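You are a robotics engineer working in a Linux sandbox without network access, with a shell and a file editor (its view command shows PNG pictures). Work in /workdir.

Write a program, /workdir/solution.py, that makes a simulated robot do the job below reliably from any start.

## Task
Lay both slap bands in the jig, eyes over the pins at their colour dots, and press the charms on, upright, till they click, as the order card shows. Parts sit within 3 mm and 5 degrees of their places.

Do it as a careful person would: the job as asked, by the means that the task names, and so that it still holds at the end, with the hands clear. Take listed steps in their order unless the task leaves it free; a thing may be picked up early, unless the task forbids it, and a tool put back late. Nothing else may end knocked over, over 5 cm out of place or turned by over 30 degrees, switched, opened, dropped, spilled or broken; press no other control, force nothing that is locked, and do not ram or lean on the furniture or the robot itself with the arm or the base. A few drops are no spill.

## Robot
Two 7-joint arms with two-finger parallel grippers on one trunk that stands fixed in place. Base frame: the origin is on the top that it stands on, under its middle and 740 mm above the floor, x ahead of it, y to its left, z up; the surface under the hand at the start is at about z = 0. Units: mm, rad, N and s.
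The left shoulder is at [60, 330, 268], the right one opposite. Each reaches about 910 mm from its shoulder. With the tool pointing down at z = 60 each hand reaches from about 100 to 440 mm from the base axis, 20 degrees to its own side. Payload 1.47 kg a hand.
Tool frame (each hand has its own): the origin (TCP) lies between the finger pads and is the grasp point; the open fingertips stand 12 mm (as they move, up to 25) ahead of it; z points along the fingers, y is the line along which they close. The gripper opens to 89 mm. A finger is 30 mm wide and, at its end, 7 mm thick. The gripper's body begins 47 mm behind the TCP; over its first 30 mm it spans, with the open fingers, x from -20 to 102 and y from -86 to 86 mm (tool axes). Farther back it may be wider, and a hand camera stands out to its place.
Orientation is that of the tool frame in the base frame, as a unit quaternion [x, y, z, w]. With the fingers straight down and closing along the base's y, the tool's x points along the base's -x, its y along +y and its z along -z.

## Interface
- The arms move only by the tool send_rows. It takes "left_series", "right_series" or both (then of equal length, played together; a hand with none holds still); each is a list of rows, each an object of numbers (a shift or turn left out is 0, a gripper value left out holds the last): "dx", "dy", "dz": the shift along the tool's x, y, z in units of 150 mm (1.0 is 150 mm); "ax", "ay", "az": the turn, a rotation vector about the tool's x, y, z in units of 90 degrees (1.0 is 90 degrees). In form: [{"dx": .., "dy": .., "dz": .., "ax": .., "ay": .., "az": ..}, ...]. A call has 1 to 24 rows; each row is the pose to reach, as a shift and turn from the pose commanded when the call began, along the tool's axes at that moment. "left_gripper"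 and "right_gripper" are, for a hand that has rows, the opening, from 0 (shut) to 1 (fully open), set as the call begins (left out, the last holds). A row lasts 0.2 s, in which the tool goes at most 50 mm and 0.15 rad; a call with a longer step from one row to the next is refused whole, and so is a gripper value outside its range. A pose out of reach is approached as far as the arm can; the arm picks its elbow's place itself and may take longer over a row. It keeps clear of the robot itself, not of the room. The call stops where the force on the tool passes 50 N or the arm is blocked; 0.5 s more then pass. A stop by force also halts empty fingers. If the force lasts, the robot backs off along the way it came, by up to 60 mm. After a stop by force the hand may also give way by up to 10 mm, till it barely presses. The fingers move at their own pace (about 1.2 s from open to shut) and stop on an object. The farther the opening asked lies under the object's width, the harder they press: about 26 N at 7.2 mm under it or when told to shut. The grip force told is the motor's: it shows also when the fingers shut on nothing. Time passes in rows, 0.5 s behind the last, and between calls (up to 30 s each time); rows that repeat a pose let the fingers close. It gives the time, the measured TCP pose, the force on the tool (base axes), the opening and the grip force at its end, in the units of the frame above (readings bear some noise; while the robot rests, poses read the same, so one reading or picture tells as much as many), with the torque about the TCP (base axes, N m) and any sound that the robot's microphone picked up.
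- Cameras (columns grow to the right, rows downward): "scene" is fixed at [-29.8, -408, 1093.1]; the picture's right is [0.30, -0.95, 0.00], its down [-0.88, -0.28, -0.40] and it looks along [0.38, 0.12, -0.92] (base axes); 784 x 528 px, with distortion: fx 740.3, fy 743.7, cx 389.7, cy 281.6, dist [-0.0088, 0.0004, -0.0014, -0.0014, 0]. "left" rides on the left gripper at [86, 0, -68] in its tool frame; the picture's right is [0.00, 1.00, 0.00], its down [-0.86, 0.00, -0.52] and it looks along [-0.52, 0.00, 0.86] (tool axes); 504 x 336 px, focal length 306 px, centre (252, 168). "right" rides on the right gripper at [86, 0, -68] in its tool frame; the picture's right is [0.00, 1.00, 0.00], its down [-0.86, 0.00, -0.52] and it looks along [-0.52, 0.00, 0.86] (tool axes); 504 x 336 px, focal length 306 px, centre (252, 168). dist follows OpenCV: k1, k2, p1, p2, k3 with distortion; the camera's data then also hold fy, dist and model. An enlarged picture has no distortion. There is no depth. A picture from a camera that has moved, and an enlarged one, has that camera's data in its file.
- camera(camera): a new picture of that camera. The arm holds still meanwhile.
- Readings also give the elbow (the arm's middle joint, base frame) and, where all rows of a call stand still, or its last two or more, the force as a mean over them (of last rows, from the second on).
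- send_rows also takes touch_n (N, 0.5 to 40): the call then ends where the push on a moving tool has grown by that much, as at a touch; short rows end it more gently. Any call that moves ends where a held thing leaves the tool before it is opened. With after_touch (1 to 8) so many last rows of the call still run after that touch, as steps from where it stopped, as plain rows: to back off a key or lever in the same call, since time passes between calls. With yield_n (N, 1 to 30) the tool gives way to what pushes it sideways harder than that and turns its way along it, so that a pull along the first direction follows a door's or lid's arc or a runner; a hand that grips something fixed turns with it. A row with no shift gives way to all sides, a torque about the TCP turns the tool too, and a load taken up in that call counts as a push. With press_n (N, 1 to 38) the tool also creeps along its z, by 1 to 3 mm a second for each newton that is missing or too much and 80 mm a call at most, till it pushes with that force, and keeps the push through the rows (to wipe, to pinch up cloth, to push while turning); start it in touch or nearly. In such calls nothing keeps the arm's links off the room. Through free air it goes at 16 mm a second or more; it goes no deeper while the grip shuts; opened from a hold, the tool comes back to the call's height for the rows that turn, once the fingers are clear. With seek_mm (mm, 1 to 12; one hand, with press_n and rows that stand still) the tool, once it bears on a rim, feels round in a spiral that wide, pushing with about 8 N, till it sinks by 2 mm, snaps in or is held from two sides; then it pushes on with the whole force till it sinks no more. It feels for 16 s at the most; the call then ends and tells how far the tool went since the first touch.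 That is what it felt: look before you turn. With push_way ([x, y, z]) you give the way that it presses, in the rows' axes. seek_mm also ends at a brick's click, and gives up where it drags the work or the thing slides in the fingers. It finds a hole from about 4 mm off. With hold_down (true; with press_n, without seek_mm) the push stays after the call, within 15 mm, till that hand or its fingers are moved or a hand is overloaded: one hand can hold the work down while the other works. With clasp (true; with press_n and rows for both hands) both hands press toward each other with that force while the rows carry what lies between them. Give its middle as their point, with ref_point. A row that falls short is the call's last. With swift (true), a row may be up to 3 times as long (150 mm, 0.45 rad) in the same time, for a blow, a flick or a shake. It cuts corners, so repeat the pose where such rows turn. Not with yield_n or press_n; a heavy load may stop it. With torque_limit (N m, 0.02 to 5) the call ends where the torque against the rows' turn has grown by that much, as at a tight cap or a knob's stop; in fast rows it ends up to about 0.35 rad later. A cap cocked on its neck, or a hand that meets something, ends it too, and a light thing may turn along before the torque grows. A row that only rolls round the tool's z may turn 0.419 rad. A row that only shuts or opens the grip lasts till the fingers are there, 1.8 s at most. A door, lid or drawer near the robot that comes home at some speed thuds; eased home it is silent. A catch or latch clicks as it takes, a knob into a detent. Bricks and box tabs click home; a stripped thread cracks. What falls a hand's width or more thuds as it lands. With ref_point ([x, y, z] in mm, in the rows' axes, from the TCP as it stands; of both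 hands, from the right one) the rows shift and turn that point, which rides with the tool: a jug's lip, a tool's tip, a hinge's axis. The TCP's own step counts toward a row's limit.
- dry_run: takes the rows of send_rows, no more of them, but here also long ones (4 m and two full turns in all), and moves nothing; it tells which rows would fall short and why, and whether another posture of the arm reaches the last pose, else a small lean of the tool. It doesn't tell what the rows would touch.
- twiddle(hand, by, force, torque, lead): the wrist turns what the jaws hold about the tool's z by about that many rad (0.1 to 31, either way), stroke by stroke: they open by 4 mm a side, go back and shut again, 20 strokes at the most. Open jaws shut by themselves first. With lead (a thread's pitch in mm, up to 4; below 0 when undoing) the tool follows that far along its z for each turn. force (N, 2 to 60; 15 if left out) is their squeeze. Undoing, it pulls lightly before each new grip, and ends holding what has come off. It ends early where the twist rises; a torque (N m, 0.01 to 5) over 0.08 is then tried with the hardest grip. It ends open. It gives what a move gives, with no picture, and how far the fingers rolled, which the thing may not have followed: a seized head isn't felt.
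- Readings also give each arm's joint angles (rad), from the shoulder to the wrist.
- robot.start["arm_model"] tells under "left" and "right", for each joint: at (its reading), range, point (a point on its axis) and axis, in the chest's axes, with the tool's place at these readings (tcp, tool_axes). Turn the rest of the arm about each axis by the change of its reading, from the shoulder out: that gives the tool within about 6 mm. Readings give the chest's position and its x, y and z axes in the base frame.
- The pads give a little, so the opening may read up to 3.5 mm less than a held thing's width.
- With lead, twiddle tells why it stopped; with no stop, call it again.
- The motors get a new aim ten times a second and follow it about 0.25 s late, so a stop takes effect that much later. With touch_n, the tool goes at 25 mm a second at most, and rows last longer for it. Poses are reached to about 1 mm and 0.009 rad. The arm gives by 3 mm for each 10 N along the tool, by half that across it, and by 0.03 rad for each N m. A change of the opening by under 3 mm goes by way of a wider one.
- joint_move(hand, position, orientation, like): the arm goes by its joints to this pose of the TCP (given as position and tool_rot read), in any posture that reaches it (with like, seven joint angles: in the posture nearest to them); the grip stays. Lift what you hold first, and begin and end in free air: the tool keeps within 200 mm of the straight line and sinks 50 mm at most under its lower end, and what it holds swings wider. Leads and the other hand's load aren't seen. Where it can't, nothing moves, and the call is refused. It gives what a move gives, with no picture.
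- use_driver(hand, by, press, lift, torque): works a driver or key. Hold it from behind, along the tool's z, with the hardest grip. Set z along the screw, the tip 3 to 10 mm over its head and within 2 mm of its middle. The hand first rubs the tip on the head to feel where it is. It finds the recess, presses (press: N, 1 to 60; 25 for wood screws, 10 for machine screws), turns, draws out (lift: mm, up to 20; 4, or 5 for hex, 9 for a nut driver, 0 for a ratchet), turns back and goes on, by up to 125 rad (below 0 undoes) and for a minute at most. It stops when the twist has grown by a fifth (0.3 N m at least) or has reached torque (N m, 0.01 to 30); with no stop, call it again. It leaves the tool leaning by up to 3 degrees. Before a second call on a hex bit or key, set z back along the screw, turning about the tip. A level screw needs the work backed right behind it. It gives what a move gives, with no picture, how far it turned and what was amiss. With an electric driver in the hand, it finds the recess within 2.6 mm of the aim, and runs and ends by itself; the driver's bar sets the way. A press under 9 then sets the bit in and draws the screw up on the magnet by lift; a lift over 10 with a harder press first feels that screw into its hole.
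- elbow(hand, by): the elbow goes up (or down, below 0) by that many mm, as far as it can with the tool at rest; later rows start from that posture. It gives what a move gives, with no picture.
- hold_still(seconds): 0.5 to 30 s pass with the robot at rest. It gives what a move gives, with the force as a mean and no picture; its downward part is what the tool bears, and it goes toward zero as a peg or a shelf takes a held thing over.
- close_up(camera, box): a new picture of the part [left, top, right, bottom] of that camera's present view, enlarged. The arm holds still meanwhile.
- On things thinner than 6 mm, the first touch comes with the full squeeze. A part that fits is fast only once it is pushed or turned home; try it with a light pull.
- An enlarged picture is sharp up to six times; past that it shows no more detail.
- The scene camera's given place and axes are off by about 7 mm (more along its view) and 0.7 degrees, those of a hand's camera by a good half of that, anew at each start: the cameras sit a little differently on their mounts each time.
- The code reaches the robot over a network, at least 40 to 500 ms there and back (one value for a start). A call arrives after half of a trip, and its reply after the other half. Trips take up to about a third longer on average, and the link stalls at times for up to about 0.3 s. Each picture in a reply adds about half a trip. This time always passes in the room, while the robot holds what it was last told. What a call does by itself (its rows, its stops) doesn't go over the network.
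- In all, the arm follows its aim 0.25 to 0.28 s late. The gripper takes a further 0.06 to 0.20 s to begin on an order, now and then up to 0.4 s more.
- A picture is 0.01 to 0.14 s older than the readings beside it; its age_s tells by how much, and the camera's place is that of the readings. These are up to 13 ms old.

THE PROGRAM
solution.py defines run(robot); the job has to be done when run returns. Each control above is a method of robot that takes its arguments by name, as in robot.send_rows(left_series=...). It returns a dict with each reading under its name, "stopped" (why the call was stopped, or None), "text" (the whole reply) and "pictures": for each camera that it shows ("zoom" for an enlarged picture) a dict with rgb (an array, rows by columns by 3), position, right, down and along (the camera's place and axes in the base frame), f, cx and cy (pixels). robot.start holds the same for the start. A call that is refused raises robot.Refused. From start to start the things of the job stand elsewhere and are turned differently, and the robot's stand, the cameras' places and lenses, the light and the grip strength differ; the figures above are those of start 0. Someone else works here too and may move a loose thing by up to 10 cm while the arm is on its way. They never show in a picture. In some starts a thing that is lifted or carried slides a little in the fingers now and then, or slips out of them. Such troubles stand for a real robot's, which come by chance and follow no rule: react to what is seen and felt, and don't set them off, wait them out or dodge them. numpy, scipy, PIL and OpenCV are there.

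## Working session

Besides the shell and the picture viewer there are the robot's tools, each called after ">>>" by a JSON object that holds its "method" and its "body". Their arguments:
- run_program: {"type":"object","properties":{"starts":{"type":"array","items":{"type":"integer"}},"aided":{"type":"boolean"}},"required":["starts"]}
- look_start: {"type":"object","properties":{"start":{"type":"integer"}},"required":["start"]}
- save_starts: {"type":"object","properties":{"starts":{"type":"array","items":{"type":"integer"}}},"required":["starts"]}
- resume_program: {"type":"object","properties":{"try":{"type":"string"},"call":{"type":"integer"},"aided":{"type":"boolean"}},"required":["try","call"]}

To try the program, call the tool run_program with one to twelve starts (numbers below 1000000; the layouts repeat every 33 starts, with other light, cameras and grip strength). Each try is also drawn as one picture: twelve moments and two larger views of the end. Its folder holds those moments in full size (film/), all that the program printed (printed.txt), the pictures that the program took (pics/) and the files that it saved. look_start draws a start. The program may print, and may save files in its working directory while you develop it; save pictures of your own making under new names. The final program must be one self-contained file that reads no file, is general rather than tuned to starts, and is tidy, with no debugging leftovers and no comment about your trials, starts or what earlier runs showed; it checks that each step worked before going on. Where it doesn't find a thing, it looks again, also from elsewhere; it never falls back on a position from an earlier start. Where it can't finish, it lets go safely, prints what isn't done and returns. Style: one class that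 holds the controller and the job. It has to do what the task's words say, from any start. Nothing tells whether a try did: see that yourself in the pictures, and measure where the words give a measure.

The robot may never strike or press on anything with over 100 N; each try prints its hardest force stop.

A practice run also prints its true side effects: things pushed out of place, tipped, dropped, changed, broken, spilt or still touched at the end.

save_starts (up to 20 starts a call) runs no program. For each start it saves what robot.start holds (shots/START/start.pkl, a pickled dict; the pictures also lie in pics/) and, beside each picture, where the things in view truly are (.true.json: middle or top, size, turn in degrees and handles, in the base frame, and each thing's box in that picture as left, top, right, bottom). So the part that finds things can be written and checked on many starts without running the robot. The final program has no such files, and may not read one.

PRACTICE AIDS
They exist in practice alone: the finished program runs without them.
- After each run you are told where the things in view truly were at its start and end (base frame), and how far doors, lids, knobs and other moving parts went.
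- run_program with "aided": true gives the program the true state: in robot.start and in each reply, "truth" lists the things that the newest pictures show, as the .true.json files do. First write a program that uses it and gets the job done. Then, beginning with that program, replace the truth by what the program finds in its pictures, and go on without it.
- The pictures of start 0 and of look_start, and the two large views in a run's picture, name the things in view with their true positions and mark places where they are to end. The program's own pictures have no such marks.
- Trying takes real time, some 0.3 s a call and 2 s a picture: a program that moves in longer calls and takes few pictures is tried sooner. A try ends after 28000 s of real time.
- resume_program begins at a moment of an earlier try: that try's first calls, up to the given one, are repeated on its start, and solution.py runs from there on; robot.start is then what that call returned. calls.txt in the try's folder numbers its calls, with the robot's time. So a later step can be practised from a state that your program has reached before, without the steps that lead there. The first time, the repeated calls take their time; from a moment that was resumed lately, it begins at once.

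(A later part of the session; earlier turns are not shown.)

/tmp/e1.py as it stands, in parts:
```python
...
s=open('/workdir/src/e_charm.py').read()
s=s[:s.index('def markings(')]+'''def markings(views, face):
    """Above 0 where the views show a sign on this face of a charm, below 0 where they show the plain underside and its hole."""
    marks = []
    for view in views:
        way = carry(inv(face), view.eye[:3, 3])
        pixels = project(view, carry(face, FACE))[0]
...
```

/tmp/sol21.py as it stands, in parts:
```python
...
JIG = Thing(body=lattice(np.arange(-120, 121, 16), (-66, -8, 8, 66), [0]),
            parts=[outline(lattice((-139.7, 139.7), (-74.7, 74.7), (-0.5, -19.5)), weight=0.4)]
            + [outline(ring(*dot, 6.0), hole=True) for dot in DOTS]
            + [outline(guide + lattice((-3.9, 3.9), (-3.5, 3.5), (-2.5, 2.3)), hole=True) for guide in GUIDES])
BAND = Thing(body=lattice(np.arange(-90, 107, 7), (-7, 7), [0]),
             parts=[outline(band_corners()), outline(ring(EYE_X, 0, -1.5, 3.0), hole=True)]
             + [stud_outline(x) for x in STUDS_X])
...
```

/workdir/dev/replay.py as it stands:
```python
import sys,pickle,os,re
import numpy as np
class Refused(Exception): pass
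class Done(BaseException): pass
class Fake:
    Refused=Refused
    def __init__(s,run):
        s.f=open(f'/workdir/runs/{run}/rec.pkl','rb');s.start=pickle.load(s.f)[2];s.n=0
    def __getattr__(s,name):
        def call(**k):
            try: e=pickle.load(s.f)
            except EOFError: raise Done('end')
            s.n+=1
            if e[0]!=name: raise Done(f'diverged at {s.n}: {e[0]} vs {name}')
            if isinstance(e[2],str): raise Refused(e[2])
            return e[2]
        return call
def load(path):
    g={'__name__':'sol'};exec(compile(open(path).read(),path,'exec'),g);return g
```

```bash
cd /workdir; cat src/e_charm.py src/d_card.py; cat dev/tail.py dev/build.sh dev/an.py; cat /tmp/ed.py
```

```text
# ---------------------------------------------------------------- charms

ROSETTE_RADII = np.arange(0.1, 3.0, 0.14)
ROSETTE_TURNS = np.arange(0, 360, 3)


def rosette(mask):
    """A shape in polar form with its slant and size taken out, and the middle and stretch that do so."""
    pixels = np.argwhere(mask > 0.5)[:, ::-1]
    middle = pixels.mean(0)
    values, axes = np.linalg.eigh(np.cov(pixels.T) + np.eye(2) / 12)
    stretch = axes * np.sqrt(values) @ axes.T
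    polar = ROSETTE_RADII[:, None, None] * ring(0, 0, 0, 1, ROSETTE_TURNS)[:, :2]
    return sample(mask, middle + polar @ stretch), middle, stretch


def likeness(view, pose, design):
    """How well the picture shows this design on a charm at this pose, from 0 to 1."""
    inside = FACE_RADIUS < 8.0
    pixels, depth = project(view, carry(pose, FACE))
    inside &= visible(view, pixels)
    if inside.sum() < 8000:
        return 0.0
    soft = cv2.GaussianBlur(design.mask, (0, 0), 1.0 + 0.8 * depth.mean() / view.f / FACE_STEP)
    shading = np.c_[np.ones(inside.sum()), FACE[inside][:, :2]]
    both = np.c_[soft[inside], sample(view.rgb, pixels)[inside]]
    both -= shading @ np.linalg.lstsq(shading, both, rcond=None)[0]
    sign, seen = both[:, 0], both[:, 1:]
    contrast = sign @ seen / (sign @ sign)
    if not same_colours(contrast, design.contrast):
        return 0.0
    return float(np.corrcoef(sign, seen @ contrast)[0, 1])


def sign_guesses(view, designs, size):
    """Rough poses of all shapes in the view that look like one of the designs; size is pixels per mm."""
    lab = cv2.cvtColor(cv2.GaussianBlur(view.rgb, (0, 0), max(0.6, 0.13 * size)) / 255, cv2.COLOR_RGB2Lab)
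    channels = (lab[..., 0] * 2.55, lab[..., 1] * 2 + 110, lab[..., 2] * 2 + 100)
    finder = cv2.MSER_create(3, int(12 * size ** 2), int(140 * size ** 2), 0.5, 0.02)
    regions = [region for channel in channels
               for region in finder.detectRegions(np.clip(channel, 0, 255).astype(np.uint8))[0]]
    spectra = np.conj(np.fft.rfft([d.rosette * ROSETTE_RADII[:, None] for d in designs]))
    areas = np.array([d.rosette.sum(1) @ ROSETTE_RADII for d in designs])
    corners = lattice((-5, 5), (-5, 5), [0])
    guesses = []
    for region in regions:
        low = region.min(0) - 1
        if np.ptp(region, axis=0).max() > 22 * size:
            continue
        mask = np.zeros(np.ptp(region, axis=0)[::-1] + 3, np.float32)
        mask[tuple((region - low).T[::-1])] = 1
        polar, middle, stretch = rosette(mask[::-1].copy())
        common = np.fft.irfft((spectra * np.fft.rfft(polar)).sum(1))
        shares = common / (areas[:, None] + polar.sum(1) @ ROSETTE_RADII - common)
        for index in np.nonzero(shares.max(1) > max(0.62, shares.max() - 0.08))[0]:
            design = designs[index]
            spokes = ((corners - FACE[0, 0])[:, :2] / FACE_STEP - design.middle) @ inv(design.stretch)
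            near = np.nonzero(shares[index] > shares[index].max() - 0.05)[0]
            turns = Rotation.from_euler('z', ROSETTE_TURNS[near, None], degrees=True).as_matrix()[:, :2, :2]
            pixels = (middle + spokes @ turns.transpose(0, 2, 1) @ stretch) * (1, -1) + low + (0, len(mask) - 1)
            flat = ground(view, pixels, CHARM_THICK)[..., :2]
            sides = np.linalg.svd(np.stack([flat[:, 2] - flat[:, 0], flat[:, 1] - flat[:, 0]], 1), compute_uv=False)
            skew = 1 - sides[:, 1] / sides[:, 0]
            choice = np.argmin(skew) if skew.min() < 0.06 else np.argmax(shares[index, near])
            guesses.append(Thing(share=shares[index].max(), design=design, pixels=pixels[choice]))
    guesses.sort(key=lambda guess: -guess.share)
    kept = []
    for guess in guesses:
        twins = [k for k in kept if k.design is guess.design and norm((k.pixels - guess.pixels).mean(0)) < 5 * size]
        if len(twins) < 2 and all(norm(k.pixels - guess.pixels, axis=1).max() > 0.8 * size for k in twins):
            kept.append(guess)
    return [(k.design, pose) for k in kept for pose, _ in planar_poses(view, corners, k.pixels) if tilt(pose) < FALLEN]


def upright(view, pose, design):
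    """The turn that a fitted pose still lacks. A ring shows its top only in that its hole is slightly oval."""
    if not design.round:
        return np.eye(4)
    hole = min(norm(part.points, axis=1).mean() for part in design.parts)
    polar = (hole + np.linspace(-1.1, 1.1, 45))[:, None, None] * ring(0, 0, 0, 1, ROSETTE_TURNS)
    seen = sample(view.rgb, project(view, carry(pose, polar))[0]) @ design.contrast
    paint, ink = seen[:7].mean(0), seen[-7:].mean(0)
    printed = sample(design.mask, (polar - FACE[0, 0])[..., :2] / FACE_STEP)
    seen, printed = (np.fft.fft(image.sum(0))[2] for image in ((seen - paint) / np.maximum(ink - paint, 1), printed))
    return level((0, 0, 0), -np.angle(seen * printed.real) / 2)


def fit_charm(view, design, guess, spread):
    pose = fit([view], design, guess, spread, (1.0, 0.7, 0.5, 0.4)).pose
    return Thing(design=design, pose=pose, score=likeness(view, pose, design))


def recognise(view, designs, distance):
    """The charms of these designs in the view, which lie at about this distance, the surest first."""
    found = []
    for design, guess in sign_guesses(view, designs, view.f / distance):
        if abs(guess[2, 3] - 15) < 0.3 * distance and likeness(view, guess, design) > 0.6:
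            found.append(fit_charm(view, design, guess, (30, 30, 30, 15, 15, 15)))
    charms = []
    for charm in sorted(found, key=lambda c: 0.02 * tilt(c.pose) - c.score):
        charm.pixel = project(view, charm.pose[:3, 3])[0]
        sure = charm.score > (0.85 if tilt(charm.pose) < 2 * LEANING else 0.93)
        if sure and all(norm(charm.pixel - c.pixel) > 9 * view.f / distance for c in charms):
            charms.append(charm)
    return charms


def find_rim(view, sign):
    """Fits the charm's body round a sign at this pose, which may lie nearer or farther than it seems."""
    eye = view.eye[:3, 3]
    rims = [trace(view, sign, part) for part in RIM.parts]
    points, ways = (np.vstack([rim[k][::3] for rim in rims]) for k in (0, 1))
    weights = np.concatenate([np.full(len(rim[0][::3]), part.weight) for rim, part in zip(rims, RIM.parts)])
    ratios = np.arange(0.93, 1.13, 0.008)
    shifts = lattice(*[np.arange(-0.8, 0.9, 0.2)] * 2, [0]) @ sign[:3, :3].T
    middles = (eye + ratios[:, None, None] * (sign[:3, 3] - eye) + shifts).reshape(-1, 3)
    colours = cv2.GaussianBlur(view.tint * SHADED, (0, 0), 1.0)
    pixels, onward = (project(view, middles[:, None] + (points + step * ways) @ sign[:3, :3].T)[0] for step in (0, 0.15))
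    across = (onward - pixels)[..., ::-1] * (-1, 1)
    steps = np.minimum(norm(sample(colours, pixels + across) - sample(colours, pixels - across), axis=2), 0.08)
    pose = sign.copy()
    pose[:3, 3] = middles[np.argmax(steps * visible(view, pixels + across) * visible(view, pixels - across) @ weights)]
    rim = fit([view], RIM, pose, (1, 1, 2, .001, .001, .001), (0.4, 0.35))
    return Thing(pose=rim.pose, sign=sign, agree=rim.agree)


def size_up(view, charm):
    """Measures a recognised charm. Its rim tells its distance and middle and, where the sign does not, its lean."""
    design, sign, eye = charm.design, charm.pose, view.eye[:3, 3]
    if tilt(sign) < LEANING:
        sign = fit_charm(view, design, level(sign[:3, 3], heading(sign)), (9, 9, 9, .2, .2, 60)).pose
    rim = find_rim(view, sign @ upright(view, sign, design))
    if rim.agree[0] < 0.75:
        turns = np.vstack([ring(0, 0, 0, rad(lean), np.arange(0, 360, 400 / lean)) for lean in (10, 20, 30)])
        signs = [fit_charm(view, design, rim.sign @ frame(turn=turn), (9, 9, 30, 1, 1, 9)) for turn in turns]
        rims = [find_rim(view, other.pose) for other in signs if other.score > charm.score - 0.015]
        rim = max([rim] + [other for other in rims if other.agree[0] > rim.agree[0] + 0.2], key=lambda r: r.agree @ (2, 1))
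    ratio = (rim.pose[:3, 3] - eye) @ rim.sign[:3, 2] / ((rim.sign[:3, 3] - eye) @ rim.sign[:3, 2])
    printed = np.diag([ratio, ratio, ratio, 1.0])
    printed[:3, 3] = carry(inv(rim.pose), eye + ratio * (rim.sign[:3, 3] - eye))
    parts = [outline(carry(printed, part.points), convex=False) for part in design.parts]
    return Thing(design=design, pose=rim.pose, printed=printed, score=charm.score, rim=rim.agree[0],
                 model=Thing(body=carry(printed, design.body), parts=parts + RIM.parts, contrast=design.contrast))


def refit(view, charm, guess, spread, reaches):
    """Fits a measured charm anew near a pose, and tells how surely its sign is seen there."""
    found = fit([view], charm.model, guess, spread, reaches)
    found.pose = found.pose @ upright(view, found.pose @ charm.printed, charm.design)
    found.likeness = likeness(view, found.pose @ charm.printed, charm.design)
    found.sure = max(found.likeness, found.agree[:-len(RIM.parts)].mean()) > 0.75
    return found


def markings(views, face):
    """Above 0 where the views show a sign on this face of a charm, below 0 where they show the plain underside and its hole."""
    marks = []
    for view in views:
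        way = carry(inv(face), view.eye[:3, 3])
        pixels = project(view, carry(face, FACE))[0]
        annulus = (FACE_RADIUS > 4.5) & (FACE_RADIUS < 7.5) & visible(view, pixels)
        if way[2] > 0.3 * norm(way) and annulus.sum() > 4000:
            colours = cv2.GaussianBlur(np.log(sample(view.rgb, pixels) + 10), (0, 0), 2.0)
            colours -= np.median(colours[annulus], 0)
            marks.append(2 * np.percentile(norm(colours[annulus], axis=1), 90) + np.median(colours[FACE_RADIUS < 2]))
    return np.mean(marks) if marks else 0.0


def find_fallen(views, place):
    """The pose of a charm at about this place that stands on its edge or lies on its face, or None.

    One view tells little of its height; several also show its hole, and may disagree a little.
    """
    def merit(result):
        sunk = max(0.0, -8 - carry(result.pose, CHARM_BODY)[:, 2].min())
        return result.score - 0.05 * len(views) * abs(np.sin(2 * tilt(result.pose))) - several * sunk / 15

    several = len(views) > 1
    model = BLANK if several else Thing(body=BLANK.body, parts=BLANK.parts[:1])
    leans, fits = [(0, 0), *product([35], range(0, 360, 60)), *product([90], range(0, 180, 20))], []
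    for spread, reaches, needed in ((6, (5, 3, 2, 1, 0.6), 0.5), (2, (1.5, 1, 0.6), 0.8)):
        for lean, yaw in leans:
            guess = level(place - (0, 0, 4 * (several and spread > 2 and not lean)), rad(yaw)) @ frame(turn=(0, rad(lean), 0))
            fits.append(fit(views, model, guess @ frame(-CHARM_MIDDLE), [spread] * 3 + [12, 12, .001], reaches, several))
        body = max(fits, key=merit)
        if body.agree[0] < needed:
            return None
        place = carry(body.pose, CHARM_MIDDLE)
    pose = fit(views, model, body.pose, (3, 3, 3, 2, 2, .001), (1.5, 1)).pose
    upper, lower = sorted((pose, pose @ frame(2 * CHARM_MIDDLE, (np.pi, 0, 0))), key=tilt)
    if tilt(upper) < FALLEN:
        return lower if markings(views, upper) < 0 else None
    return max(upper, lower, key=lambda face: markings(views, face))


# ---------------------------------------------------------------- the order card

CARD_PITCH, CARD_ROW, CARD_DISC = 48.7, 48.1, 20.6
CARD_FACE = lattice((-199, 221), (-133, 167), [0])
DISC = Thing(body=np.vstack([ring(0, 0, 0, 25, np.arange(45, 140, 15) + half) for half in (0, 180)]),
             parts=[outline(ring(0, 0, 0, CARD_DISC, np.arange(0, 360, 5)), hole=True)])
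SIGN_SCALE = 0.86 * CHARM_WIDTH / 2 / CARD_DISC
FACE_STEP = 0.125
FACE = np.dstack(np.meshgrid(*[np.arange(-72, 73) * FACE_STEP] * 2) + (np.zeros((145, 145)),))
FACE_RADIUS = norm(FACE, axis=2)


def card_guess(views, colours):
    """The place where most of the lanes' colours is seen."""
    printed = mosaic(views, [sum(has_hue(view, colour) for colour in colours) for view in views], 90.0)
    densest = MAP.reshape(-1, 2)[np.argmax(cv2.GaussianBlur(printed, (0, 0), 70 / MAP_STEP))]
    return np.average(MAP, (0, 1), printed * (norm((MAP - densest) * (2, 1), axis=2) < 300) + 1e-9)


def strip_marks(view, colour):
    """Pixels of the eye and of the seven discs on the card's strip of this colour, or None."""
    _, labels, stats, _ = cv2.connectedComponentsWithStats(has_hue(view, colour).astype(np.uint8))
    for label in 1 + np.argsort(-stats[1:, cv2.CC_STAT_AREA])[:3]:
        strip = (labels == label).astype(np.uint8)
        hull = cv2.fillConvexPoly(np.zeros_like(strip), cv2.convexHull(cv2.findNonZero(strip)), 1)
        room = cv2.GaussianBlur(ndimage.distance_transform_edt((hull > strip) & (view.clear > 0.5)), (0, 0), 1.0)
        holes = []
        for _ in range(8):
            row, column = np.unravel_index(np.argmax(room), room.shape)
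            holes.append((column, row, room[row, column]))
            cv2.circle(room, (int(column), int(row)), int(1.45 * room[row, column]) + 1, 0.0, -1)
        holes = np.array(holes)
        holes = holes[np.argsort(norm(holes[:, :2] - holes[-1, :2], axis=1))]
        steps = np.maximum(norm(np.diff(holes[:, :2], axis=0), axis=1), 1)
        discs = holes[1:, 2] / steps
        if steps.min() > 8 and 0.25 < discs.min() and discs.max() < 0.6 and 0.04 < holes[0, 2] / steps[0] < 0.22:
            return holes[:, :2]
    return None


def planar_poses(view, points, pixels):
    """The poses of a flat pattern that bring its points onto these pixels, with their misses, best first."""
    flat = (np.asarray(pixels, float) - view.centre) / view.f
    _, turns, shifts, misses = cv2.solvePnPGeneric(points, flat, np.eye(3), None, flags=cv2.SOLVEPNP_IPPE)
    return [(view.eye @ frame(shift.ravel(), turn.ravel()), float(miss[0]) * view.f)
            for turn, shift, miss in zip(turns, shifts, misses) if np.isfinite(turn).all()]


def locate_card(view, colours):
    """The card's pose and, for each lane's colour, the places of its seven discs on the card."""
    strips = [strip_marks(view, colour) for colour in colours]
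    if any(strip is None for strip in strips):
        return None
    along, across = strips[0][-1] - strips[0][0], strips[0][3] - strips[1][3]
    upper = np.sign(along[1] * across[0] - along[0] * across[1])
    rows = [lattice((np.arange(8) - 3.5) * CARD_PITCH, [side * upper * CARD_ROW], [0]) for side in (1, -1)]
    for pose, miss in planar_poses(view, np.vstack(rows), np.vstack(strips))[:1]:
        if miss < 1.2:
            return pose, [row[1:] for row in rows]
    return None


def read_design(view, guess):
    """The sign on the card's disc at about this pose, as it looks on a charm."""
    disc = fit([view], DISC, guess, (3, 3, 8, 1.5, 1.5, .001), (3, 2, 1, 1))
    if disc.score < 0.6 or disc.seen[0] < 0.8 * len(trace(view, disc.pose, DISC.parts[0])[0]):
        return None
    face = cv2.GaussianBlur(sample(view.rgb, project(view, carry(disc.pose, FACE / SIGN_SCALE))[0]), (0, 0), 0.8)
    edge = CARD_DISC * SIGN_SCALE
    paint = np.median(face[(FACE_RADIUS > 0.8 * edge) & (FACE_RADIUS < 0.88 * edge)], 0)
    differs = norm(face - paint, axis=2) * (FACE_RADIUS < 0.88 * edge)
    mask = differs > 0.5 * np.percentile(differs[FACE_RADIUS < 0.88 * edge], 92)
    ink = np.median(face[ndimage.binary_erosion(mask, iterations=2)], 0)
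    fine = cv2.resize(differs.astype(np.float32), None, fx=4, fy=4, interpolation=cv2.INTER_CUBIC) > 0.5 * norm(ink - paint)
    parts = []
    for contour in cv2.findContours(fine.astype(np.uint8), cv2.RETR_LIST, cv2.CHAIN_APPROX_NONE)[0]:
        if len(contour) > 60:
            smooth = ndimage.gaussian_filter1d(contour[:, 0].astype(float), 4, axis=0, mode='wrap')[::4]
            points = ((smooth + 0.5) / 4 - 0.5) * FACE_STEP + FACE[0, 0, :2]
            parts.append(outline(np.c_[points, np.zeros(len(points))], convex=False))
    free = (ndimage.distance_transform_edt(~mask) * FACE_STEP > 0.8) & (FACE_RADIUS < 7.5)
    design = Thing(mask=mask.astype(np.float32), contrast=ink - paint, parts=parts, body=FACE[free][::37])
    design.rosette, design.middle, design.stretch = rosette(design.mask)
    inked = FACE[mask]
    design.shape = (np.vstack([part.points for part in parts]) - inked.mean(0)) / np.sqrt(inked.var(0).sum())
    folds = [n for n in range(1, 9) if mismatch(design, design, 2 * np.pi / n) < 0.1]
    design.round = len(folds) == 8
    design.folds = 2 if design.round else max(folds)
    return design


def mismatch(a, b, turn=0.0):
    """About the widest gap between the outlines of two designs, as a share of their size."""
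    gaps = norm(a.shape[:, None] - carry(level((0, 0, 0), turn), b.shape), axis=2)
    return max(np.percentile(gaps.min(axis), 97) for axis in (0, 1))


def same_colours(a, b):
    """Whether two contrasts of sign against ground agree in sense and hue."""
    hue_a, hue_b = a - a.mean(), b - b.mean()
    return a.mean() * b.mean() > 0 and hue_a @ hue_b > 0.8 * norm(hue_a) * norm(hue_b) and norm(hue_a) > 0.06 * norm(a)


# ---- development recorder ----
import pickle as _pk, sys as _sys, time as _time, traceback as _tb
def _six(T): return ' '.join(f'{v:.1f}' for v in [*T[:3,3]])+f' y{np.degrees(heading(T)):.2f} t{np.degrees(min(tilt(T),np.pi-tilt(T))):.1f}'
_SKIP=('play','move','look','run','step','_step','call','go','try_routes','<genexpr>','<listcomp>','fit','fit_band','laid_band','_wrapped','<module>','_refit')
def _who(n=2): return '/'.join([f.name for f in _tb.extract_stack()[:-1] if f.name not in _SKIP][-n:])
class _Rec:
    def __init__(s,robot):
        s.r=robot;s.start=robot.start;s.Refused=robot.Refused;s.f=open('rec.pkl','wb');s.n=0;s.t0=_time.time();_pk.dump(('start',{},dict(robot.start)),s.f)
    def __getattr__(s,name):
        def call(**k):
            s.n+=1;st=_who()
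            try: r=getattr(s.r,name)(**k)
            except s.Refused as x:
                print(f'#{s.n} {name} REFUSED {st} {x}');_pk.dump((name,k,str(x)),s.f);raise
            _pk.dump((name,k,{a:b for a,b in dict(r).items() if a!='pictures' or name=='close_up'}),s.f);s.f.flush()
            ex=[l[:260] for l in r['text'].split('\n') if l and not l.startswith(('time','left_','right_','chest','head')) and 'allow a turn' not in l]
            if name=='send_rows':
                o={a:b for a,b in k.items() if 'series' not in a}
                print(f"#{s.n} t{r['time']} {st} "+' '.join(f"{h[0].upper()}{len(k[h+'_series'])} {r[h+'_position']} F{r[h+'_wrist_force']} w{r[h+'_width']}" for h in SIDE if h+'_series' in k),{a.split('_')[-1] if 'grip' in a else a:round(b,2) for a,b in o.items()} or '',ex or '')
            elif name=='joint_move':
                print(f"#{s.n} t{r['time']} JOINT {_who(3)} {k['hand']} like{np.round(k['like'],1).tolist()} got{np.round(r[k['hand']+'_joint angles'],1).tolist()}",ex or '')
            elif name=='dry_run':
                if 'short' in r['text']: print(f'#{s.n} dry {st}',ex)
            else: print(f"#{s.n} pic {st} {k.get('camera')} {k.get('box')}")
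            return r
        return call
_fit,_size=fit,size_up
def fit(views,model,*a,**k):
    r=_fit(views,model,*a,**k);who=_who(1)
    if who not in('fit_charm','size_up','read_design','locate_band','locate_jig','inspect','find_fallen','find_rim','refit'):
        print(f"   fit {who} {'JIG' if model is JIG else 'BAND' if hasattr(model,'colour') else 'charm'} {_six(r.pose)} d{np.round(carry(inv(a[0]),r.pose[:3,3]),1)} s{r.score:.2f} {np.round(r.agree,1).tolist()}"+(f' seat {_six(r.seat)}' if k.get('calibrate') else ''))
    return r
def _idx(d): return [x is d for x in _job.designs].index(True)
def size_up(view,charm):
    r=_size(view,charm);print(f"   charm {_idx(charm.design)} {_six(r.pose)} s{r.score:.3f} rim{r.rim:.2f} k{r.printed[0,0]:.3f} {np.round(r.printed[:2,3],2)}");return r
_ff,_refit=find_fallen,refit
def find_fallen(views,place):
    r=_ff(views,place)
    if r is not None: print(f"   FALLEN {len(views)} {np.round(carry(r,CHARM_MIDDLE),1)} tilt{np.degrees(tilt(r)):.0f} facing{np.degrees(facing(r)):.0f} marks {markings(views,r):.2f} {markings(views,r@frame(2*CHARM_MIDDLE,(np.pi,0,0))):.3f}")
    return r
def refit(view,charm,guess,*a):
    r=_refit(view,charm,guess,*a)
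    if 'inspect' not in _who(1): print(f"   refit {_six(r.pose)} d{np.round(carry(inv(guess),r.pose[:3,3]),1)} s{r.score:.2f} like{r.likeness:.2f} {np.round(r.agree,1).tolist()}")
    return r
def _spy(name,show):
    old=getattr(Bracelets,name)
    def _wrapped(self,*a,**k):
        t=_time.process_time();r=old(self,*a,**k);print(f'   {name}',show(self,r,*a),f'cpu{_time.process_time()-t:.1f}');return r
    setattr(Bracelets,name,_wrapped)
_slot=lambda s,slot:[x is slot for x in s.slots].index(True)
_spy('inspect',lambda s,r,slot:f'slot{_slot(s,slot)} d{_idx(slot.design)} askew{np.degrees(r):.2f} off{np.round(carry(inv(s.slot_pose(slot)),slot.charm.pose[:3,3])[:2],1)} clicked{s.clicked}')
_spy('plan_charm',lambda s,r,c,slots:f"d{_idx(c.design)} {r.hand} p{r.posture} cost{r.cost:.1f} {'slot%d'%_slot(s,r.slot) if r.slot else 'RELAY'} {_six(r.grasp)} > {_six(r.release)}")
_spy('find_band',lambda s,r,lane:_six(r))
_spy('check_band',lambda s,r,lane:lane.done)
_spy('survey',lambda s,r,*a:sorted(_idx(c.design) for c in s.charms))
_oldstep=Bracelets.step
def _step(self):
    try: return _oldstep(self)
    except RuntimeError: raise
    except Exception:
        print('BUG',_tb.format_exc());raise
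Bracelets.step=_step
def run(robot):
    global _job
    out=_sys.stdout;_sys.stdout=open('log.txt','w',buffering=1);t0=_time.time()
    try:
        _job=Bracelets(_Rec(robot));_job.run()
    except Exception:
        print(_tb.format_exc())
    print('real',round(_time.time()-t0),'sim',_job.now['time'])
    _sys.stdout=out
    L=open('log.txt').read().split('\n');print('\n'.join(l[:110] for l in L[:-3] if l.startswith(('Setback','While')))[-400:]);print('\n'.join(L[-3:]))
#!/bin/bash
cd /workdir; cat src/[a-h]_*.py > solution.py
[ "$1" = final ] || cat dev/tail.py >> solution.py
python3 -c "import ast;ast.parse(open('solution.py').read())" && wc -l solution.py
import sys,re,glob
for d in sorted(glob.glob(f'/workdir/runs/{sys.argv[1]}_start*')):
    L=open(d+'/log.txt').read().split('\n')
    T='\n'.join(L)
    c=lambda p:len(re.findall(p,T))
    ask=[abs(float(x)) for x in re.findall(r'askew(-?[\d.]+)',T)]
    fs=[float(x) for x in re.findall(r'fit find_stud BAND .* s([\d.]+) ',T)]
    print('==',d.split('/')[-1],L[-2],'|',L[-3][:60],f"| survey {c('   survey ')} joint {c('JOINT')} refused {c('REFUSED')} relay {c('bring_charm/set_down')} seek {c('seek_mm')} press {c('fasten/press .*touch_n')} twist {c('torque_limit')} bandtry {c('seat_band .*touch_n')} chkF {c('check_band False')} pop {c('pop')} minstud {min(fs,default=0)}")
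    for i,l in enumerate(L):
        if l.startswith(('Setback','While','BUG')): print('    ',i+1,l[:100])
def sub(f,a,b,n=1):
    f='/workdir/src/'+f;s=open(f).read(); assert s.count(a)==n,(f,a,s.count(a)); open(f,'w').write(s.replace(a,b))
def between(f,a,b,new):
    f='/workdir/src/'+f;s=open(f).read(); assert s.count(a)==1,(f,a,s.count(a));i=s.index(a);j=s.index(b,i+1) if b else len(s);open(f,'w').write(s[:i]+new+s[j:])
```

```bash
cd /workdir; ls /tmp/cb_* ; ls /tmp/*.py | tr '\n' ' '; cat /tmp/dbg.py; ls -t /tmp/*.py | head -3 | xargs tail -n 40; grep -n "check_band" runs/021_start*/log.txt | grep -v "^.*pic\|#" | cut -c1-220 | tail -60
```

```text
/tmp/cb_021_start12.pkl
/tmp/cb_021_start15.pkl
/tmp/cb_021_start20.pkl
/tmp/cb_021_start26.pkl
/tmp/a.py /tmp/col.py /tmp/col2.py /tmp/dbg.py /tmp/e1.py /tmp/e2.py /tmp/e3.py /tmp/e4.py /tmp/e5.py /tmp/e6.py /tmp/e7.py /tmp/e8.py /tmp/ed.py /tmp/f1.py /tmp/ffl.py /tmp/l1.py /tmp/l2.py /tmp/m5.py /tmp/m6.py /tmp/m7.py /tmp/m8.py /tmp/o2.py /tmp/o3.py /tmp/o4.py /tmp/s1.py /tmp/s2.py /tmp/show.py /tmp/sol18.py /tmp/sol21.py /tmp/t1.py /tmp/t2.py /tmp/t3.py /tmp/t4.py /tmp/t5.py /tmp/t6.py /tmp/t7.py /tmp/t8.py /tmp/t9.py /tmp/v1.py /tmp/v2.py import sys; sys.path.insert(0,'/workdir/dev')
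from replay import *
def replay(run,sol,setup):
    g=load(sol); os.makedirs('/tmp/rp_'+run,exist_ok=True); os.chdir('/tmp/rp_'+run); F=Fake(run)
    class Rec(g['_Rec']):
        def __init__(s,robot): s.r=robot;s.start=robot.start;s.Refused=Refused;s.f=open('/dev/null','wb');s.n=0
    g['_Rec']=Rec; so=sys.stdout; setup(g,F)
    try: g['run'](F)
    except Done as x: print(x,file=so)
    sys.stdout=so; return g
def pack(v): return dict(rgb=v.rgb.astype(np.uint8),eye=v.eye,f=v.f,centre=v.centre,clear=v.clear.astype(np.uint8))
==> /tmp/t9.py <==
from ffl import *
ims=[]
for s,ks in ((20,(1,4)),(15,(4,)),(12,(5,))):
    L=pickle.load(open(f'/tmp/cb_021_start{s}.pkl','rb'))
    for k in ks:
        e=L[k];v=V(e['view'])
        for x in e['charms']: hide(v,carry(e['lane']@frame((x,0,CHARM_THICK)),CHARM_BODY),1.0)
        im=draw(v,k=2)
        for x,y in (project(v,carry(e['pose'],e['matched']))[0]+.5)*2: cv2.circle(im,(int(x),int(y)),1,(0,255,0),-1)
        ims.append(im[100:420,100:900])
mont(ims,'/workdir/v/a.png',2)

==> /tmp/sol21.py <==
def _idx(d): return [x is d for x in _job.designs].index(True)
def size_up(view,charm):
    r=_size(view,charm);print(f"   charm {_idx(charm.design)} {_six(r.pose)} s{r.score:.3f} rim{r.rim:.2f} k{r.printed[0,0]:.3f} {np.round(r.printed[:2,3],2)}");return r
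_ff,_refit=find_fallen,refit
def find_fallen(views,place):
    r=_ff(views,place)
    if r is not None: print(f"   FALLEN {len(views)} {np.round(carry(r,CHARM_MIDDLE),1)} tilt{np.degrees(tilt(r)):.0f} facing{np.degrees(facing(r)):.0f} marks {markings(views,r):.2f} {markings(views,r@frame(2*CHARM_MIDDLE,(np.pi,0,0))):.3f}")
    return r
def refit(view,charm,guess,*a):
    r=_refit(view,charm,guess,*a)
    if 'inspect' not in _who(1): print(f"   refit {_six(r.pose)} d{np.round(carry(inv(guess),r.pose[:3,3]),1)} s{r.score:.2f} like{r.likeness:.2f} {np.round(r.agree,1).tolist()}")
    return r
def _spy(name,show):
    old=getattr(Bracelets,name)
    def _wrapped(self,*a,**k):
        t=_time.process_time();r=old(self,*a,**k);print(f'   {name}',show(self,r,*a),f'cpu{_time.process_time()-t:.1f}');return r
    setattr(Bracelets,name,_wrapped)
_slot=lambda s,slot:[x is slot for x in s.slots].index(True)
_spy('inspect',lambda s,r,slot:f'slot{_slot(s,slot)} d{_idx(slot.design)} askew{np.degrees(r):.2f} off{np.round(carry(inv(s.slot_pose(slot)),slot.charm.pose[:3,3])[:2],1)} clicked{s.clicked}')
_spy('plan_charm',lambda s,r,c,slots:f"d{_idx(c.design)} {r.hand} p{r.posture} cost{r.cost:.1f} {'slot%d'%_slot(s,r.slot) if r.slot else 'RELAY'} {_six(r.grasp)} > {_six(r.release)}")
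_spy('find_band',lambda s,r,lane:_six(r))
_spy('check_band',lambda s,r,lane:lane.done)
_spy('survey',lambda s,r,*a:sorted(_idx(c.design) for c in s.charms))
_oldstep=Bracelets.step
def _step(self):
    try: return _oldstep(self)
    except RuntimeError: raise
    except Exception:
        print('BUG',_tb.format_exc());raise
Bracelets.step=_step
def run(robot):
    global _job
    out=_sys.stdout;_sys.stdout=open('log.txt','w',buffering=1);t0=_time.time()
    try:
        _job=Bracelets(_Rec(robot));_job.run()
    except Exception:
        print(_tb.format_exc())
    print('real',round(_time.time()-t0),'sim',_job.now['time'])
    _sys.stdout=out
    L=open('log.txt').read().split('\n');print('\n'.join(l[:110] for l in L[:-3] if l.startswith(('Setback','While')))[-400:]);print('\n'.join(L[-3:]))

==> /tmp/col2.py <==
from dbg import *
run=sys.argv[1];out=[]
def setup(g,F):
    B=g['Bracelets'];old=B.laid_band
    def laid_band(self,view,lane):
        r=old(self,view,lane)
        if 'check_band' in g['_who'](3): out.append(dict(n=F.n,view=pack(view),lane=self.lane_pose(lane),jig=self.jig,colour=lane.colour,charms=[s.x for s in self.slots if s.charm and s.lane is lane],pose=r.pose,matched=r.matched,score=r.score))
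        return r
    B.laid_band=laid_band
    old2=B.lay_band
    def lay_band(self,lane):
        if self.reviewed: raise Done('review')
        return old2(self,lane)
    B.lay_band=lay_band
replay(run,'/tmp/sol21.py',setup)
pickle.dump(out,open(f'/tmp/cb_{run}.pkl','wb'))
for e in out: print(run,e['n'],len(e['charms']),round(e['score'],2),[(e['matched'][:,0]*s>111).sum() for s in (1,-1)])
runs/021_start20/log.txt:889:   fit check_band BAND 275.3 -81.0 23.2 y165.69 t0.0 d[0.5 0.4 0.2] s0.86 [1.0, 0.8, 0.0, 0.0, 0.0, 0.0, 0.0, 0.0, 0.0]
runs/021_start20/log.txt:890:   check_band True cpu0.4
runs/021_start22/log.txt:85:   fit check_band BAND 280.6 -145.9 23.1 y-8.00 t0.0 d[ 0.2 -0.8  0.1] s0.47 [0.9, 0.2, 0.5, 0.3, 0.4, 0.5, 0.5, 0.4, 0.4]
runs/021_start22/log.txt:90:   fit check_band BAND 280.9 -144.5 23.1 y-7.92 t0.0 d[0.5 0.9 0.1] s0.49 [0.9, 0.3, 0.4, 0.4, 0.4, 0.2, 0.3, 0.7, 0.7]
runs/021_start22/log.txt:91:   check_band True cpu0.3
runs/021_start22/log.txt:136:   fit check_band BAND 271.5 -216.0 23.3 y-8.00 t0.0 d[ 0.4 -0.4  0.3] s0.90 [1.0, 0.9, 0.8, 0.8, 0.9, 1.0, 1.0, 0.9, 0.8]
runs/021_start22/log.txt:141:   fit check_band BAND 271.1 -216.7 23.3 y-7.97 t0.0 d[0.4 0.  0.3] s0.86 [1.0, 0.7, 0.8, 0.8, 0.8, 0.8, 1.0, 1.0, 0.9]
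runs/021_start22/log.txt:142:   check_band True cpu0.5
runs/021_start22/log.txt:901:   fit check_band BAND 280.9 -144.5 23.3 y-7.93 t0.0 d[0.3 0.2 0.3] s0.70 [1.0, 0.4, 0.0, 0.0, 0.0, 0.0, 0.0, 0.0, 0.0]
runs/021_start22/log.txt:906:   fit check_band BAND 280.5 -144.5 23.2 y-7.94 t0.0 d[0.2 1.  0.2] s0.74 [0.9, 0.6, 0.0, 0.0, 0.0, 0.0, 0.0, 0.0, 0.0]
runs/021_start22/log.txt:907:   check_band True cpu0.3
runs/021_start22/log.txt:912:   fit check_band BAND 271.1 -216.1 23.2 y-8.03 t0.0 d[-0.1 -0.3  0.2] s0.91 [1.0, 0.8, 0.0, 0.0, 0.0, 0.0, 0.0, 0.0, 0.0]
runs/021_start22/log.txt:917:   fit check_band BAND 270.7 -216.6 23.2 y-8.16 t0.0 d[-0.2  0.2  0.2] s0.79 [1.0, 0.6, 0.0, 0.0, 0.0, 0.0, 0.0, 0.0, 0.0]
runs/021_start22/log.txt:918:   check_band True cpu0.4
runs/021_start25/log.txt:109:   fit check_band BAND 243.9 -175.3 23.2 y166.53 t0.1 d[ 0.8 -0.5  0.2] s0.74 [0.9, 0.5, 0.5, 0.7, 0.9, 0.8, 0.8, 0.9, 0.6]
runs/021_start25/log.txt:114:   fit check_band BAND 244.1 -175.8 23.1 y166.47 t0.0 d[0.6 0.9 0.1] s0.56 [0.9, 0.5, 0.5, 0.7, 0.3, 0.6, 0.6, 0.5, 0.5]
runs/021_start25/log.txt:115:   check_band True cpu0.3
runs/021_start25/log.txt:149:   fit check_band BAND 261.9 -105.9 23.3 y166.22 t0.0 d[-0.2 -0.2  0.3] s0.94 [1.0, 1.0, 0.9, 1.0, 1.0, 1.0, 1.0, 0.8, 0.8]
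runs/021_start25/log.txt:154:   fit check_band BAND 262.2 -106.5 23.3 y166.17 t0.0 d[-0.2  0.4  0.3] s0.85 [1.0, 0.8, 0.9, 1.0, 1.0, 0.8, 0.7, 0.8, 0.7]
runs/021_start25/log.txt:155:   check_band True cpu0.5
runs/021_start25/log.txt:849:   fit check_band BAND 244.8 -175.2 23.2 y166.06 t0.0 d[ 0.  -0.5  0.2] s0.86 [0.9, 0.8, 0.0, 0.0, 0.0, 0.0, 0.0, 0.0, 0.0]
runs/021_start25/log.txt:854:   fit check_band BAND 245.1 -176.3 23.2 y166.11 t0.0 d[0.2 0.7 0.2] s0.74 [0.9, 0.6, 0.0, 0.0, 0.0, 0.0, 0.0, 0.0, 0.0]
runs/021_start25/log.txt:855:   check_band True cpu0.4
runs/021_start25/log.txt:861:   fit check_band BAND 261.9 -106.1 23.2 y166.36 t0.0 d[-0.2 -0.2  0.2] s0.92 [0.9, 0.9, 0.0, 0.0, 0.0, 0.0, 0.0, 0.0, 0.0]
runs/021_start25/log.txt:866:   fit check_band BAND 262.0 -106.9 23.2 y166.27 t0.0 d[-0.3  0.8  0.2] s0.74 [0.9, 0.6, 0.0, 0.0, 0.0, 0.0, 0.0, 0.0, 0.0]
runs/021_start25/log.txt:867:   check_band True cpu0.3
runs/021_start26/log.txt:97:   fit check_band BAND 303.9 293.2 23.3 y16.98 t0.0 d[-0.1 -0.4  0.3] s0.80 [1.0, 0.7, 0.6, 0.8, 1.0, 0.9, 0.8, 0.8, 0.8]
runs/021_start26/log.txt:102:   fit check_band BAND 303.7 293.8 23.3 y16.98 t0.0 d[-0.2  0.6  0.3] s0.80 [0.9, 0.6, 0.7, 0.8, 0.9, 1.0, 1.0, 0.8, 0.6]
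runs/021_start26/log.txt:103:   check_band True cpu0.3
runs/021_start26/log.txt:129:   fit check_band BAND 324.5 224.9 23.2 y17.10 t0.0 d[0.1 0.2 0.2] s0.88 [1.0, 0.7, 0.7, 0.8, 1.0, 1.0, 1.0, 0.9, 0.9]
runs/021_start26/log.txt:134:   fit check_band BAND 324.6 224.7 23.4 y16.99 t0.0 d[-0.2  0.5  0.4] s0.91 [1.0, 0.8, 0.8, 0.8, 1.0, 1.0, 1.0, 1.0, 0.8]
runs/021_start26/log.txt:135:   check_band True cpu0.4
runs/021_start26/log.txt:828:   fit check_band BAND 304.1 293.9 23.2 y17.00 t0.0 d[-0.5 -0.   0.2] s0.83 [0.9, 0.8, 0.0, 0.0, 0.0, 0.0, 0.0, 0.0, 0.0]
runs/021_start26/log.txt:833:   fit check_band BAND 304.3 294.2 23.2 y16.90 t0.0 d[0.1 1.  0.2] s0.79 [0.9, 0.7, 0.0, 0.0, 0.0, 0.0, 0.0, 0.0, 0.0]
runs/021_start26/log.txt:834:   fit check_band BAND 304.4 294.2 23.8 y16.94 t1.0 d[0.2 0.9 0.8] s0.60 [1.0, 0.2, 0.0, 0.0, 0.0, 0.0, 0.0, 0.0, 0.0]
runs/021_start26/log.txt:835:   check_band False cpu0.4
runs/021_start26/log.txt:859:   fit check_band BAND 303.9 293.9 23.3 y17.06 t0.0 d[0.4 0.4 0.3] s0.80 [0.9, 0.7, 0.0, 0.0, 0.0, 0.0, 0.0, 0.0, 0.0]
runs/021_start26/log.txt:864:   fit check_band BAND 304.6 294.3 23.3 y16.96 t0.0 d[0.6 0.9 0.3] s0.77 [1.0, 0.6, 0.0, 0.0, 0.0, 0.0, 0.0, 0.0, 0.0]
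runs/021_start26/log.txt:865:   check_band True cpu0.3
runs/021_start26/log.txt:870:   fit check_band BAND 324.5 224.8 23.2 y17.05 t0.0 d[-0.   0.3  0.2] s0.87 [1.0, 0.8, 0.0, 0.0, 0.0, 0.0, 0.0, 0.0, 0.0]
runs/021_start26/log.txt:875:   fit check_band BAND 324.6 225.4 23.2 y17.06 t0.0 d[0.2 0.9 0.2] s0.80 [0.9, 0.7, 0.0, 0.0, 0.0, 0.0, 0.0, 0.0, 0.0]
runs/021_start26/log.txt:876:   check_band True cpu0.4
runs/021_start29/log.txt:84:   fit check_band BAND 265.9 -140.9 23.1 y0.22 t0.0 d[ 0.  -0.2  0.1] s0.84 [1.0, 0.6, 0.8, 0.7, 1.0, 1.0, 1.0, 0.8, 0.7]
runs/021_start29/log.txt:89:   fit check_band BAND 265.4 -140.3 23.1 y0.18 t0.0 d[0.1 0.3 0.1] s0.87 [1.0, 0.7, 0.7, 0.7, 0.9, 1.0, 1.0, 1.0, 0.9]
runs/021_start29/log.txt:90:   check_band True cpu0.3
runs/021_start29/log.txt:118:   fit check_band BAND 266.4 -212.6 23.2 y-0.00 t0.0 d[ 0.4 -0.6  0.2] s0.91 [1.0, 0.8, 0.8, 0.9, 1.0, 1.0, 1.0, 0.9, 0.8]
runs/021_start29/log.txt:123:   fit check_band BAND 266.1 -212.5 23.1 y-0.01 t0.0 d[ 0.5 -0.2  0.1] s0.90 [1.0, 0.6, 1.0, 1.0, 1.0, 1.0, 0.8, 1.0, 0.8]
runs/021_start29/log.txt:124:   check_band True cpu0.5
runs/021_start29/log.txt:760:   fit check_band BAND 266.0 -140.9 23.2 y-0.33 t0.0 d[-0.  -0.4  0.2] s0.81 [1.0, 0.7, 0.0, 0.0, 0.0, 0.0, 0.0, 0.0, 0.0]
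runs/021_start29/log.txt:765:   fit check_band BAND 265.9 -140.9 23.2 y-0.28 t0.0 d[0.  0.3 0.2] s0.70 [1.0, 0.4, 0.0, 0.0, 0.0, 0.0, 0.0, 0.0, 0.0]
runs/021_start29/log.txt:766:   check_band True cpu0.3
runs/021_start29/log.txt:771:   fit check_band BAND 266.6 -212.6 23.2 y-0.00 t0.0 d[ 0.7 -0.5  0.2] s0.82 [1.0, 0.7, 0.0, 0.0, 0.0, 0.0, 0.0, 0.0, 0.0]
runs/021_start29/log.txt:776:   fit check_band BAND 266.5 -212.8 23.2 y0.01 t0.0 d[0.6 0.1 0.2] s0.88 [1.0, 0.8, 0.0, 0.0, 0.0, 0.0, 0.0, 0.0, 0.0]
runs/021_start29/log.txt:777:   check_band True cpu0.3
runs/021_start8/log.txt:226:   fit check_band BAND 303.3 262.6 23.3 y-179.61 t0.0 d[-0.2 -1.1  0.3] s0.88 [1.0, 0.6, 0.9, 1.0, 1.0, 1.0, 0.8, 0.9, 0.7]
runs/021_start8/log.txt:231:   fit check_band BAND 303.5 262.0 23.3 y-179.69 t0.0 d[-0.2 -0.1  0.3] s0.90 [1.0, 0.9, 1.0, 1.0, 1.0, 0.9, 0.8, 0.8, 0.8]
runs/021_start8/log.txt:232:   check_band True cpu0.3
runs/021_start8/log.txt:741:   fit check_band BAND 304.7 262.3 23.2 y-179.62 t0.0 d[-0.1 -0.2  0.2] s0.95 [1.0, 0.9, 0.0, 0.0, 0.0, 0.0, 0.0, 0.0, 0.0]
runs/021_start8/log.txt:746:   fit check_band BAND 305.1 261.9 23.2 y-179.67 t0.0 d[-0.1  0.4  0.2] s0.90 [1.0, 0.8, 0.0, 0.0, 0.0, 0.0, 0.0, 0.0, 0.0]
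runs/021_start8/log.txt:747:   check_band True cpu0.3
```

```bash
cd /workdir; python3 dev/an.py 021 | cut -c1-200; ls runs | tr '\n' ' '; cat > /tmp/q1.py <<'E'
import glob,re,numpy as np
for d in sorted(glob.glob('/workdir/runs/01[4-7]_start*')+glob.glob('/workdir/runs/021_start*')):
    try: T=open(d+'/log.txt').read()
    except: continue
    out=[]
    for who in ('lay_band','check_band','find_stud'):
        m=re.findall(rf'fit {who} BAND .* s([\d.]+) \[([\d.]+)',T)
        if m: a=np.array(m,float); out.append(f'{who} s{a[:,0].min():.2f} o{a[:,1].min():.1f}')
    m=re.findall(r'fit seat_band BAND .* s([\d.]+) \[([\d.]+)',T)
    if m and len(m)%5==0: out.append('seat %.2f'%np.array(m,float)[:,0].reshape(-1,5).max(1).min())
    m=re.findall(r'fit follow_jig JIG .* s([\d.]+) ',T)
    if m: out.append('jig %.2f'%np.array(m,float).min())
    print(d.split('/')[-1],*out)
E
python3 /tmp/q1.py
```

```text
== 021_start12 real 2094 sim 1248.6 | Both bands are laid and all charms are on. | survey 2 joint 6 refused 0 relay 1 seek 14 press 2 twist 1 bandtry 15 chkF 3 pop 1 minstud 0.65
     361 Setback: the thing is not in the fingers
     906 Setback: the band did not go down over its pin
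     909 While recovering: RuntimeError('the thing slipped out of the fingers')
== 021_start15 real 2090 sim 1268.5 | Not done: band 1, band 2 | survey 20 joint 6 refused 0 relay 2 seek 6 press 3 twist 1 bandtry 7 chkF 2 pop 0 minstud 0.67
     882 Setback: the band did not go down over its pin
     922 Setback: a band was not found
     946 Setback: a band was not found
     974 Setback: a band was not found
     998 Setback: a band was not found
     1044 Setback: a band was not found
     1068 Setback: a band was not found
     1096 Setback: a band was not found
     1120 Setback: a band was not found
     1148 Setback: a band was not found
== 021_start20 real 1672 sim 942.0 | Not done: band 1 | survey 10 joint 5 refused 0 relay 0 seek 9 press 0 twist 0 bandtry 7 chkF 1 pop 0 minstud 0.74
     760 Setback: the band did not go down over its pin
     802 Setback: a band was not found
     826 Setback: a band was not found
     854 Setback: a band was not found
     878 Setback: a band was not found
== 021_start22 real 1515 sim 860.3 | Both bands are laid and all charms are on. | survey 2 joint 9 refused 0 relay 1 seek 4 press 7 twist 3 bandtry 2 chkF 0 pop 0 minstud 0.68
     102 Setback: the band is no longer where it was seen
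== 021_start25 real 1534 sim 888.3 | Both bands are laid and all charms are on. | survey 2 joint 6 refused 0 relay 3 seek 6 press 3 twist 2 bandtry 4 chkF 0 pop 0 minstud 0.67
== 021_start26 real 1510 sim 862.2 | Both bands are laid and all charms are on. | survey 2 joint 5 refused 0 relay 4 seek 3 press 4 twist 0 bandtry 3 chkF 1 pop 0 minstud 0.73
== 021_start29 real 1382 sim 812.4 | Both bands are laid and all charms are on. | survey 2 joint 3 refused 1 relay 1 seek 6 press 3 twist 2 bandtry 2 chkF 0 pop 0 minstud 0.79
== 021_start8 real 1406 sim 880.6 | Not done: band 1, charm 1 of band 1, charm 2 of band 1, char | survey 2 joint 25 refused 0 relay 3 seek 6 press 1 twist 1 bandtry 2 chkF 0 pop 0 minstud 0.75
     84 Setback: the thing is not in the fingers
     102 Setback: the thing is not in the fingers
     119 Setback: the thing is not in the fingers
     136 Setback: the thing is not in the fingers
     152 Setback: the thing is not in the fingers
     168 Setback: the thing is not in the fingers
     188 Setback: the thing is not in the fingers
     365 Setback: the thing is not in the fingers
     398 Setback: the fingers came down on something
     587 Setback: the fingers came down on something
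002_start1 004_start9 005_start9 006_start9 007_start9 008_start1 008_start5 008_start9 009_start0 009_start13 009_start16 009_start19 009_start28 009_start34 009_start4 009_start6 010_start0 010_start13 010_start16 010_start19 010_start28 010_start34 010_start4 010_start6 011_start9 012_start9 013_start11 013_start2 013_start21 013_start3 013_start7 014_start9 015_start9 016_start1 016_start14 016_start19 016_start9 017_start33 017_start41 017_start42 017_start46 017_start47 017_start52 017_start54 017_start67 018_start41 018_start46 018_start52 019_start41 019_start46 019_start47 019_start52 020_start46 020_start47 020_start52 021_start12 021_start15 021_start20 021_start22 021_start25 021_start26 021_start29 021_start8 014_start9
015_start9
016_start1 lay_band s0.55 o1.0 check_band s0.35 o0.7 seat 0.65 jig 0.22
016_start14 lay_band s0.82 o1.0 seat 0.95 jig 0.54
016_start19 lay_band s0.92 o1.0 seat 0.93 jig 0.43
016_start9 lay_band s0.79 o1.0 check_band s0.87 o1.0 seat 0.94 jig 0.71
017_start33 lay_band s0.90 o1.0 check_band s0.51 o0.9 find_stud s0.74 o1.0 seat 0.93 jig 0.39
017_start41 lay_band s0.91 o1.0 check_band s0.71 o0.9 find_stud s0.70 o0.9 seat 0.93 jig 0.66
017_start42 lay_band s0.88 o1.0 check_band s0.64 o0.9 find_stud s0.75 o0.9 seat 0.95 jig 0.67
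017_start46 lay_band s0.88 o1.0 check_band s0.71 o1.0 find_stud s0.47 o0.9 seat 0.97 jig 0.24
017_start47 lay_band s0.84 o1.0 check_band s0.74 o1.0 find_stud s0.57 o1.0 seat 0.91 jig 0.42
017_start52 lay_band s0.90 o1.0 check_band s0.52 o0.9 find_stud s0.69 o1.0 seat 0.87 jig 0.68
017_start54 lay_band s0.85 o1.0 check_band s0.57 o0.9 find_stud s0.75 o1.0 seat 0.96 jig 0.70
017_start67 lay_band s0.85 o1.0 check_band s0.51 o0.9 find_stud s0.71 o1.0 seat 0.92 jig 0.66
021_start12 lay_band s0.82 o0.9 check_band s0.50 o0.8 find_stud s0.65 o1.0 seat 0.75 jig 0.73
021_start15 lay_band s0.83 o1.0 check_band s0.55 o0.9 find_stud s0.67 o1.0 seat 0.78 jig 0.42
021_start20 lay_band s0.91 o1.0 check_band s0.62 o0.9 find_stud s0.74 o1.0 seat 0.91 jig 0.24
021_start22 lay_band s0.48 o1.0 check_band s0.47 o0.9 find_stud s0.68 o1.0 seat 0.97 jig 0.68
021_start25 lay_band s0.90 o1.0 check_band s0.56 o0.9 find_stud s0.67 o0.9 seat 0.95 jig 0.62
021_start26 lay_band s0.53 o1.0 check_band s0.60 o0.9 find_stud s0.73 o1.0 seat 0.82 jig 0.60
021_start29 lay_band s0.86 o1.0 check_band s0.70 o1.0 find_stud s0.79 o1.0 seat 0.92 jig 0.68
021_start8 lay_band s0.98 o1.0 check_band s0.88 o1.0 find_stud s0.75 o1.0 seat 0.93 jig 0.62
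```

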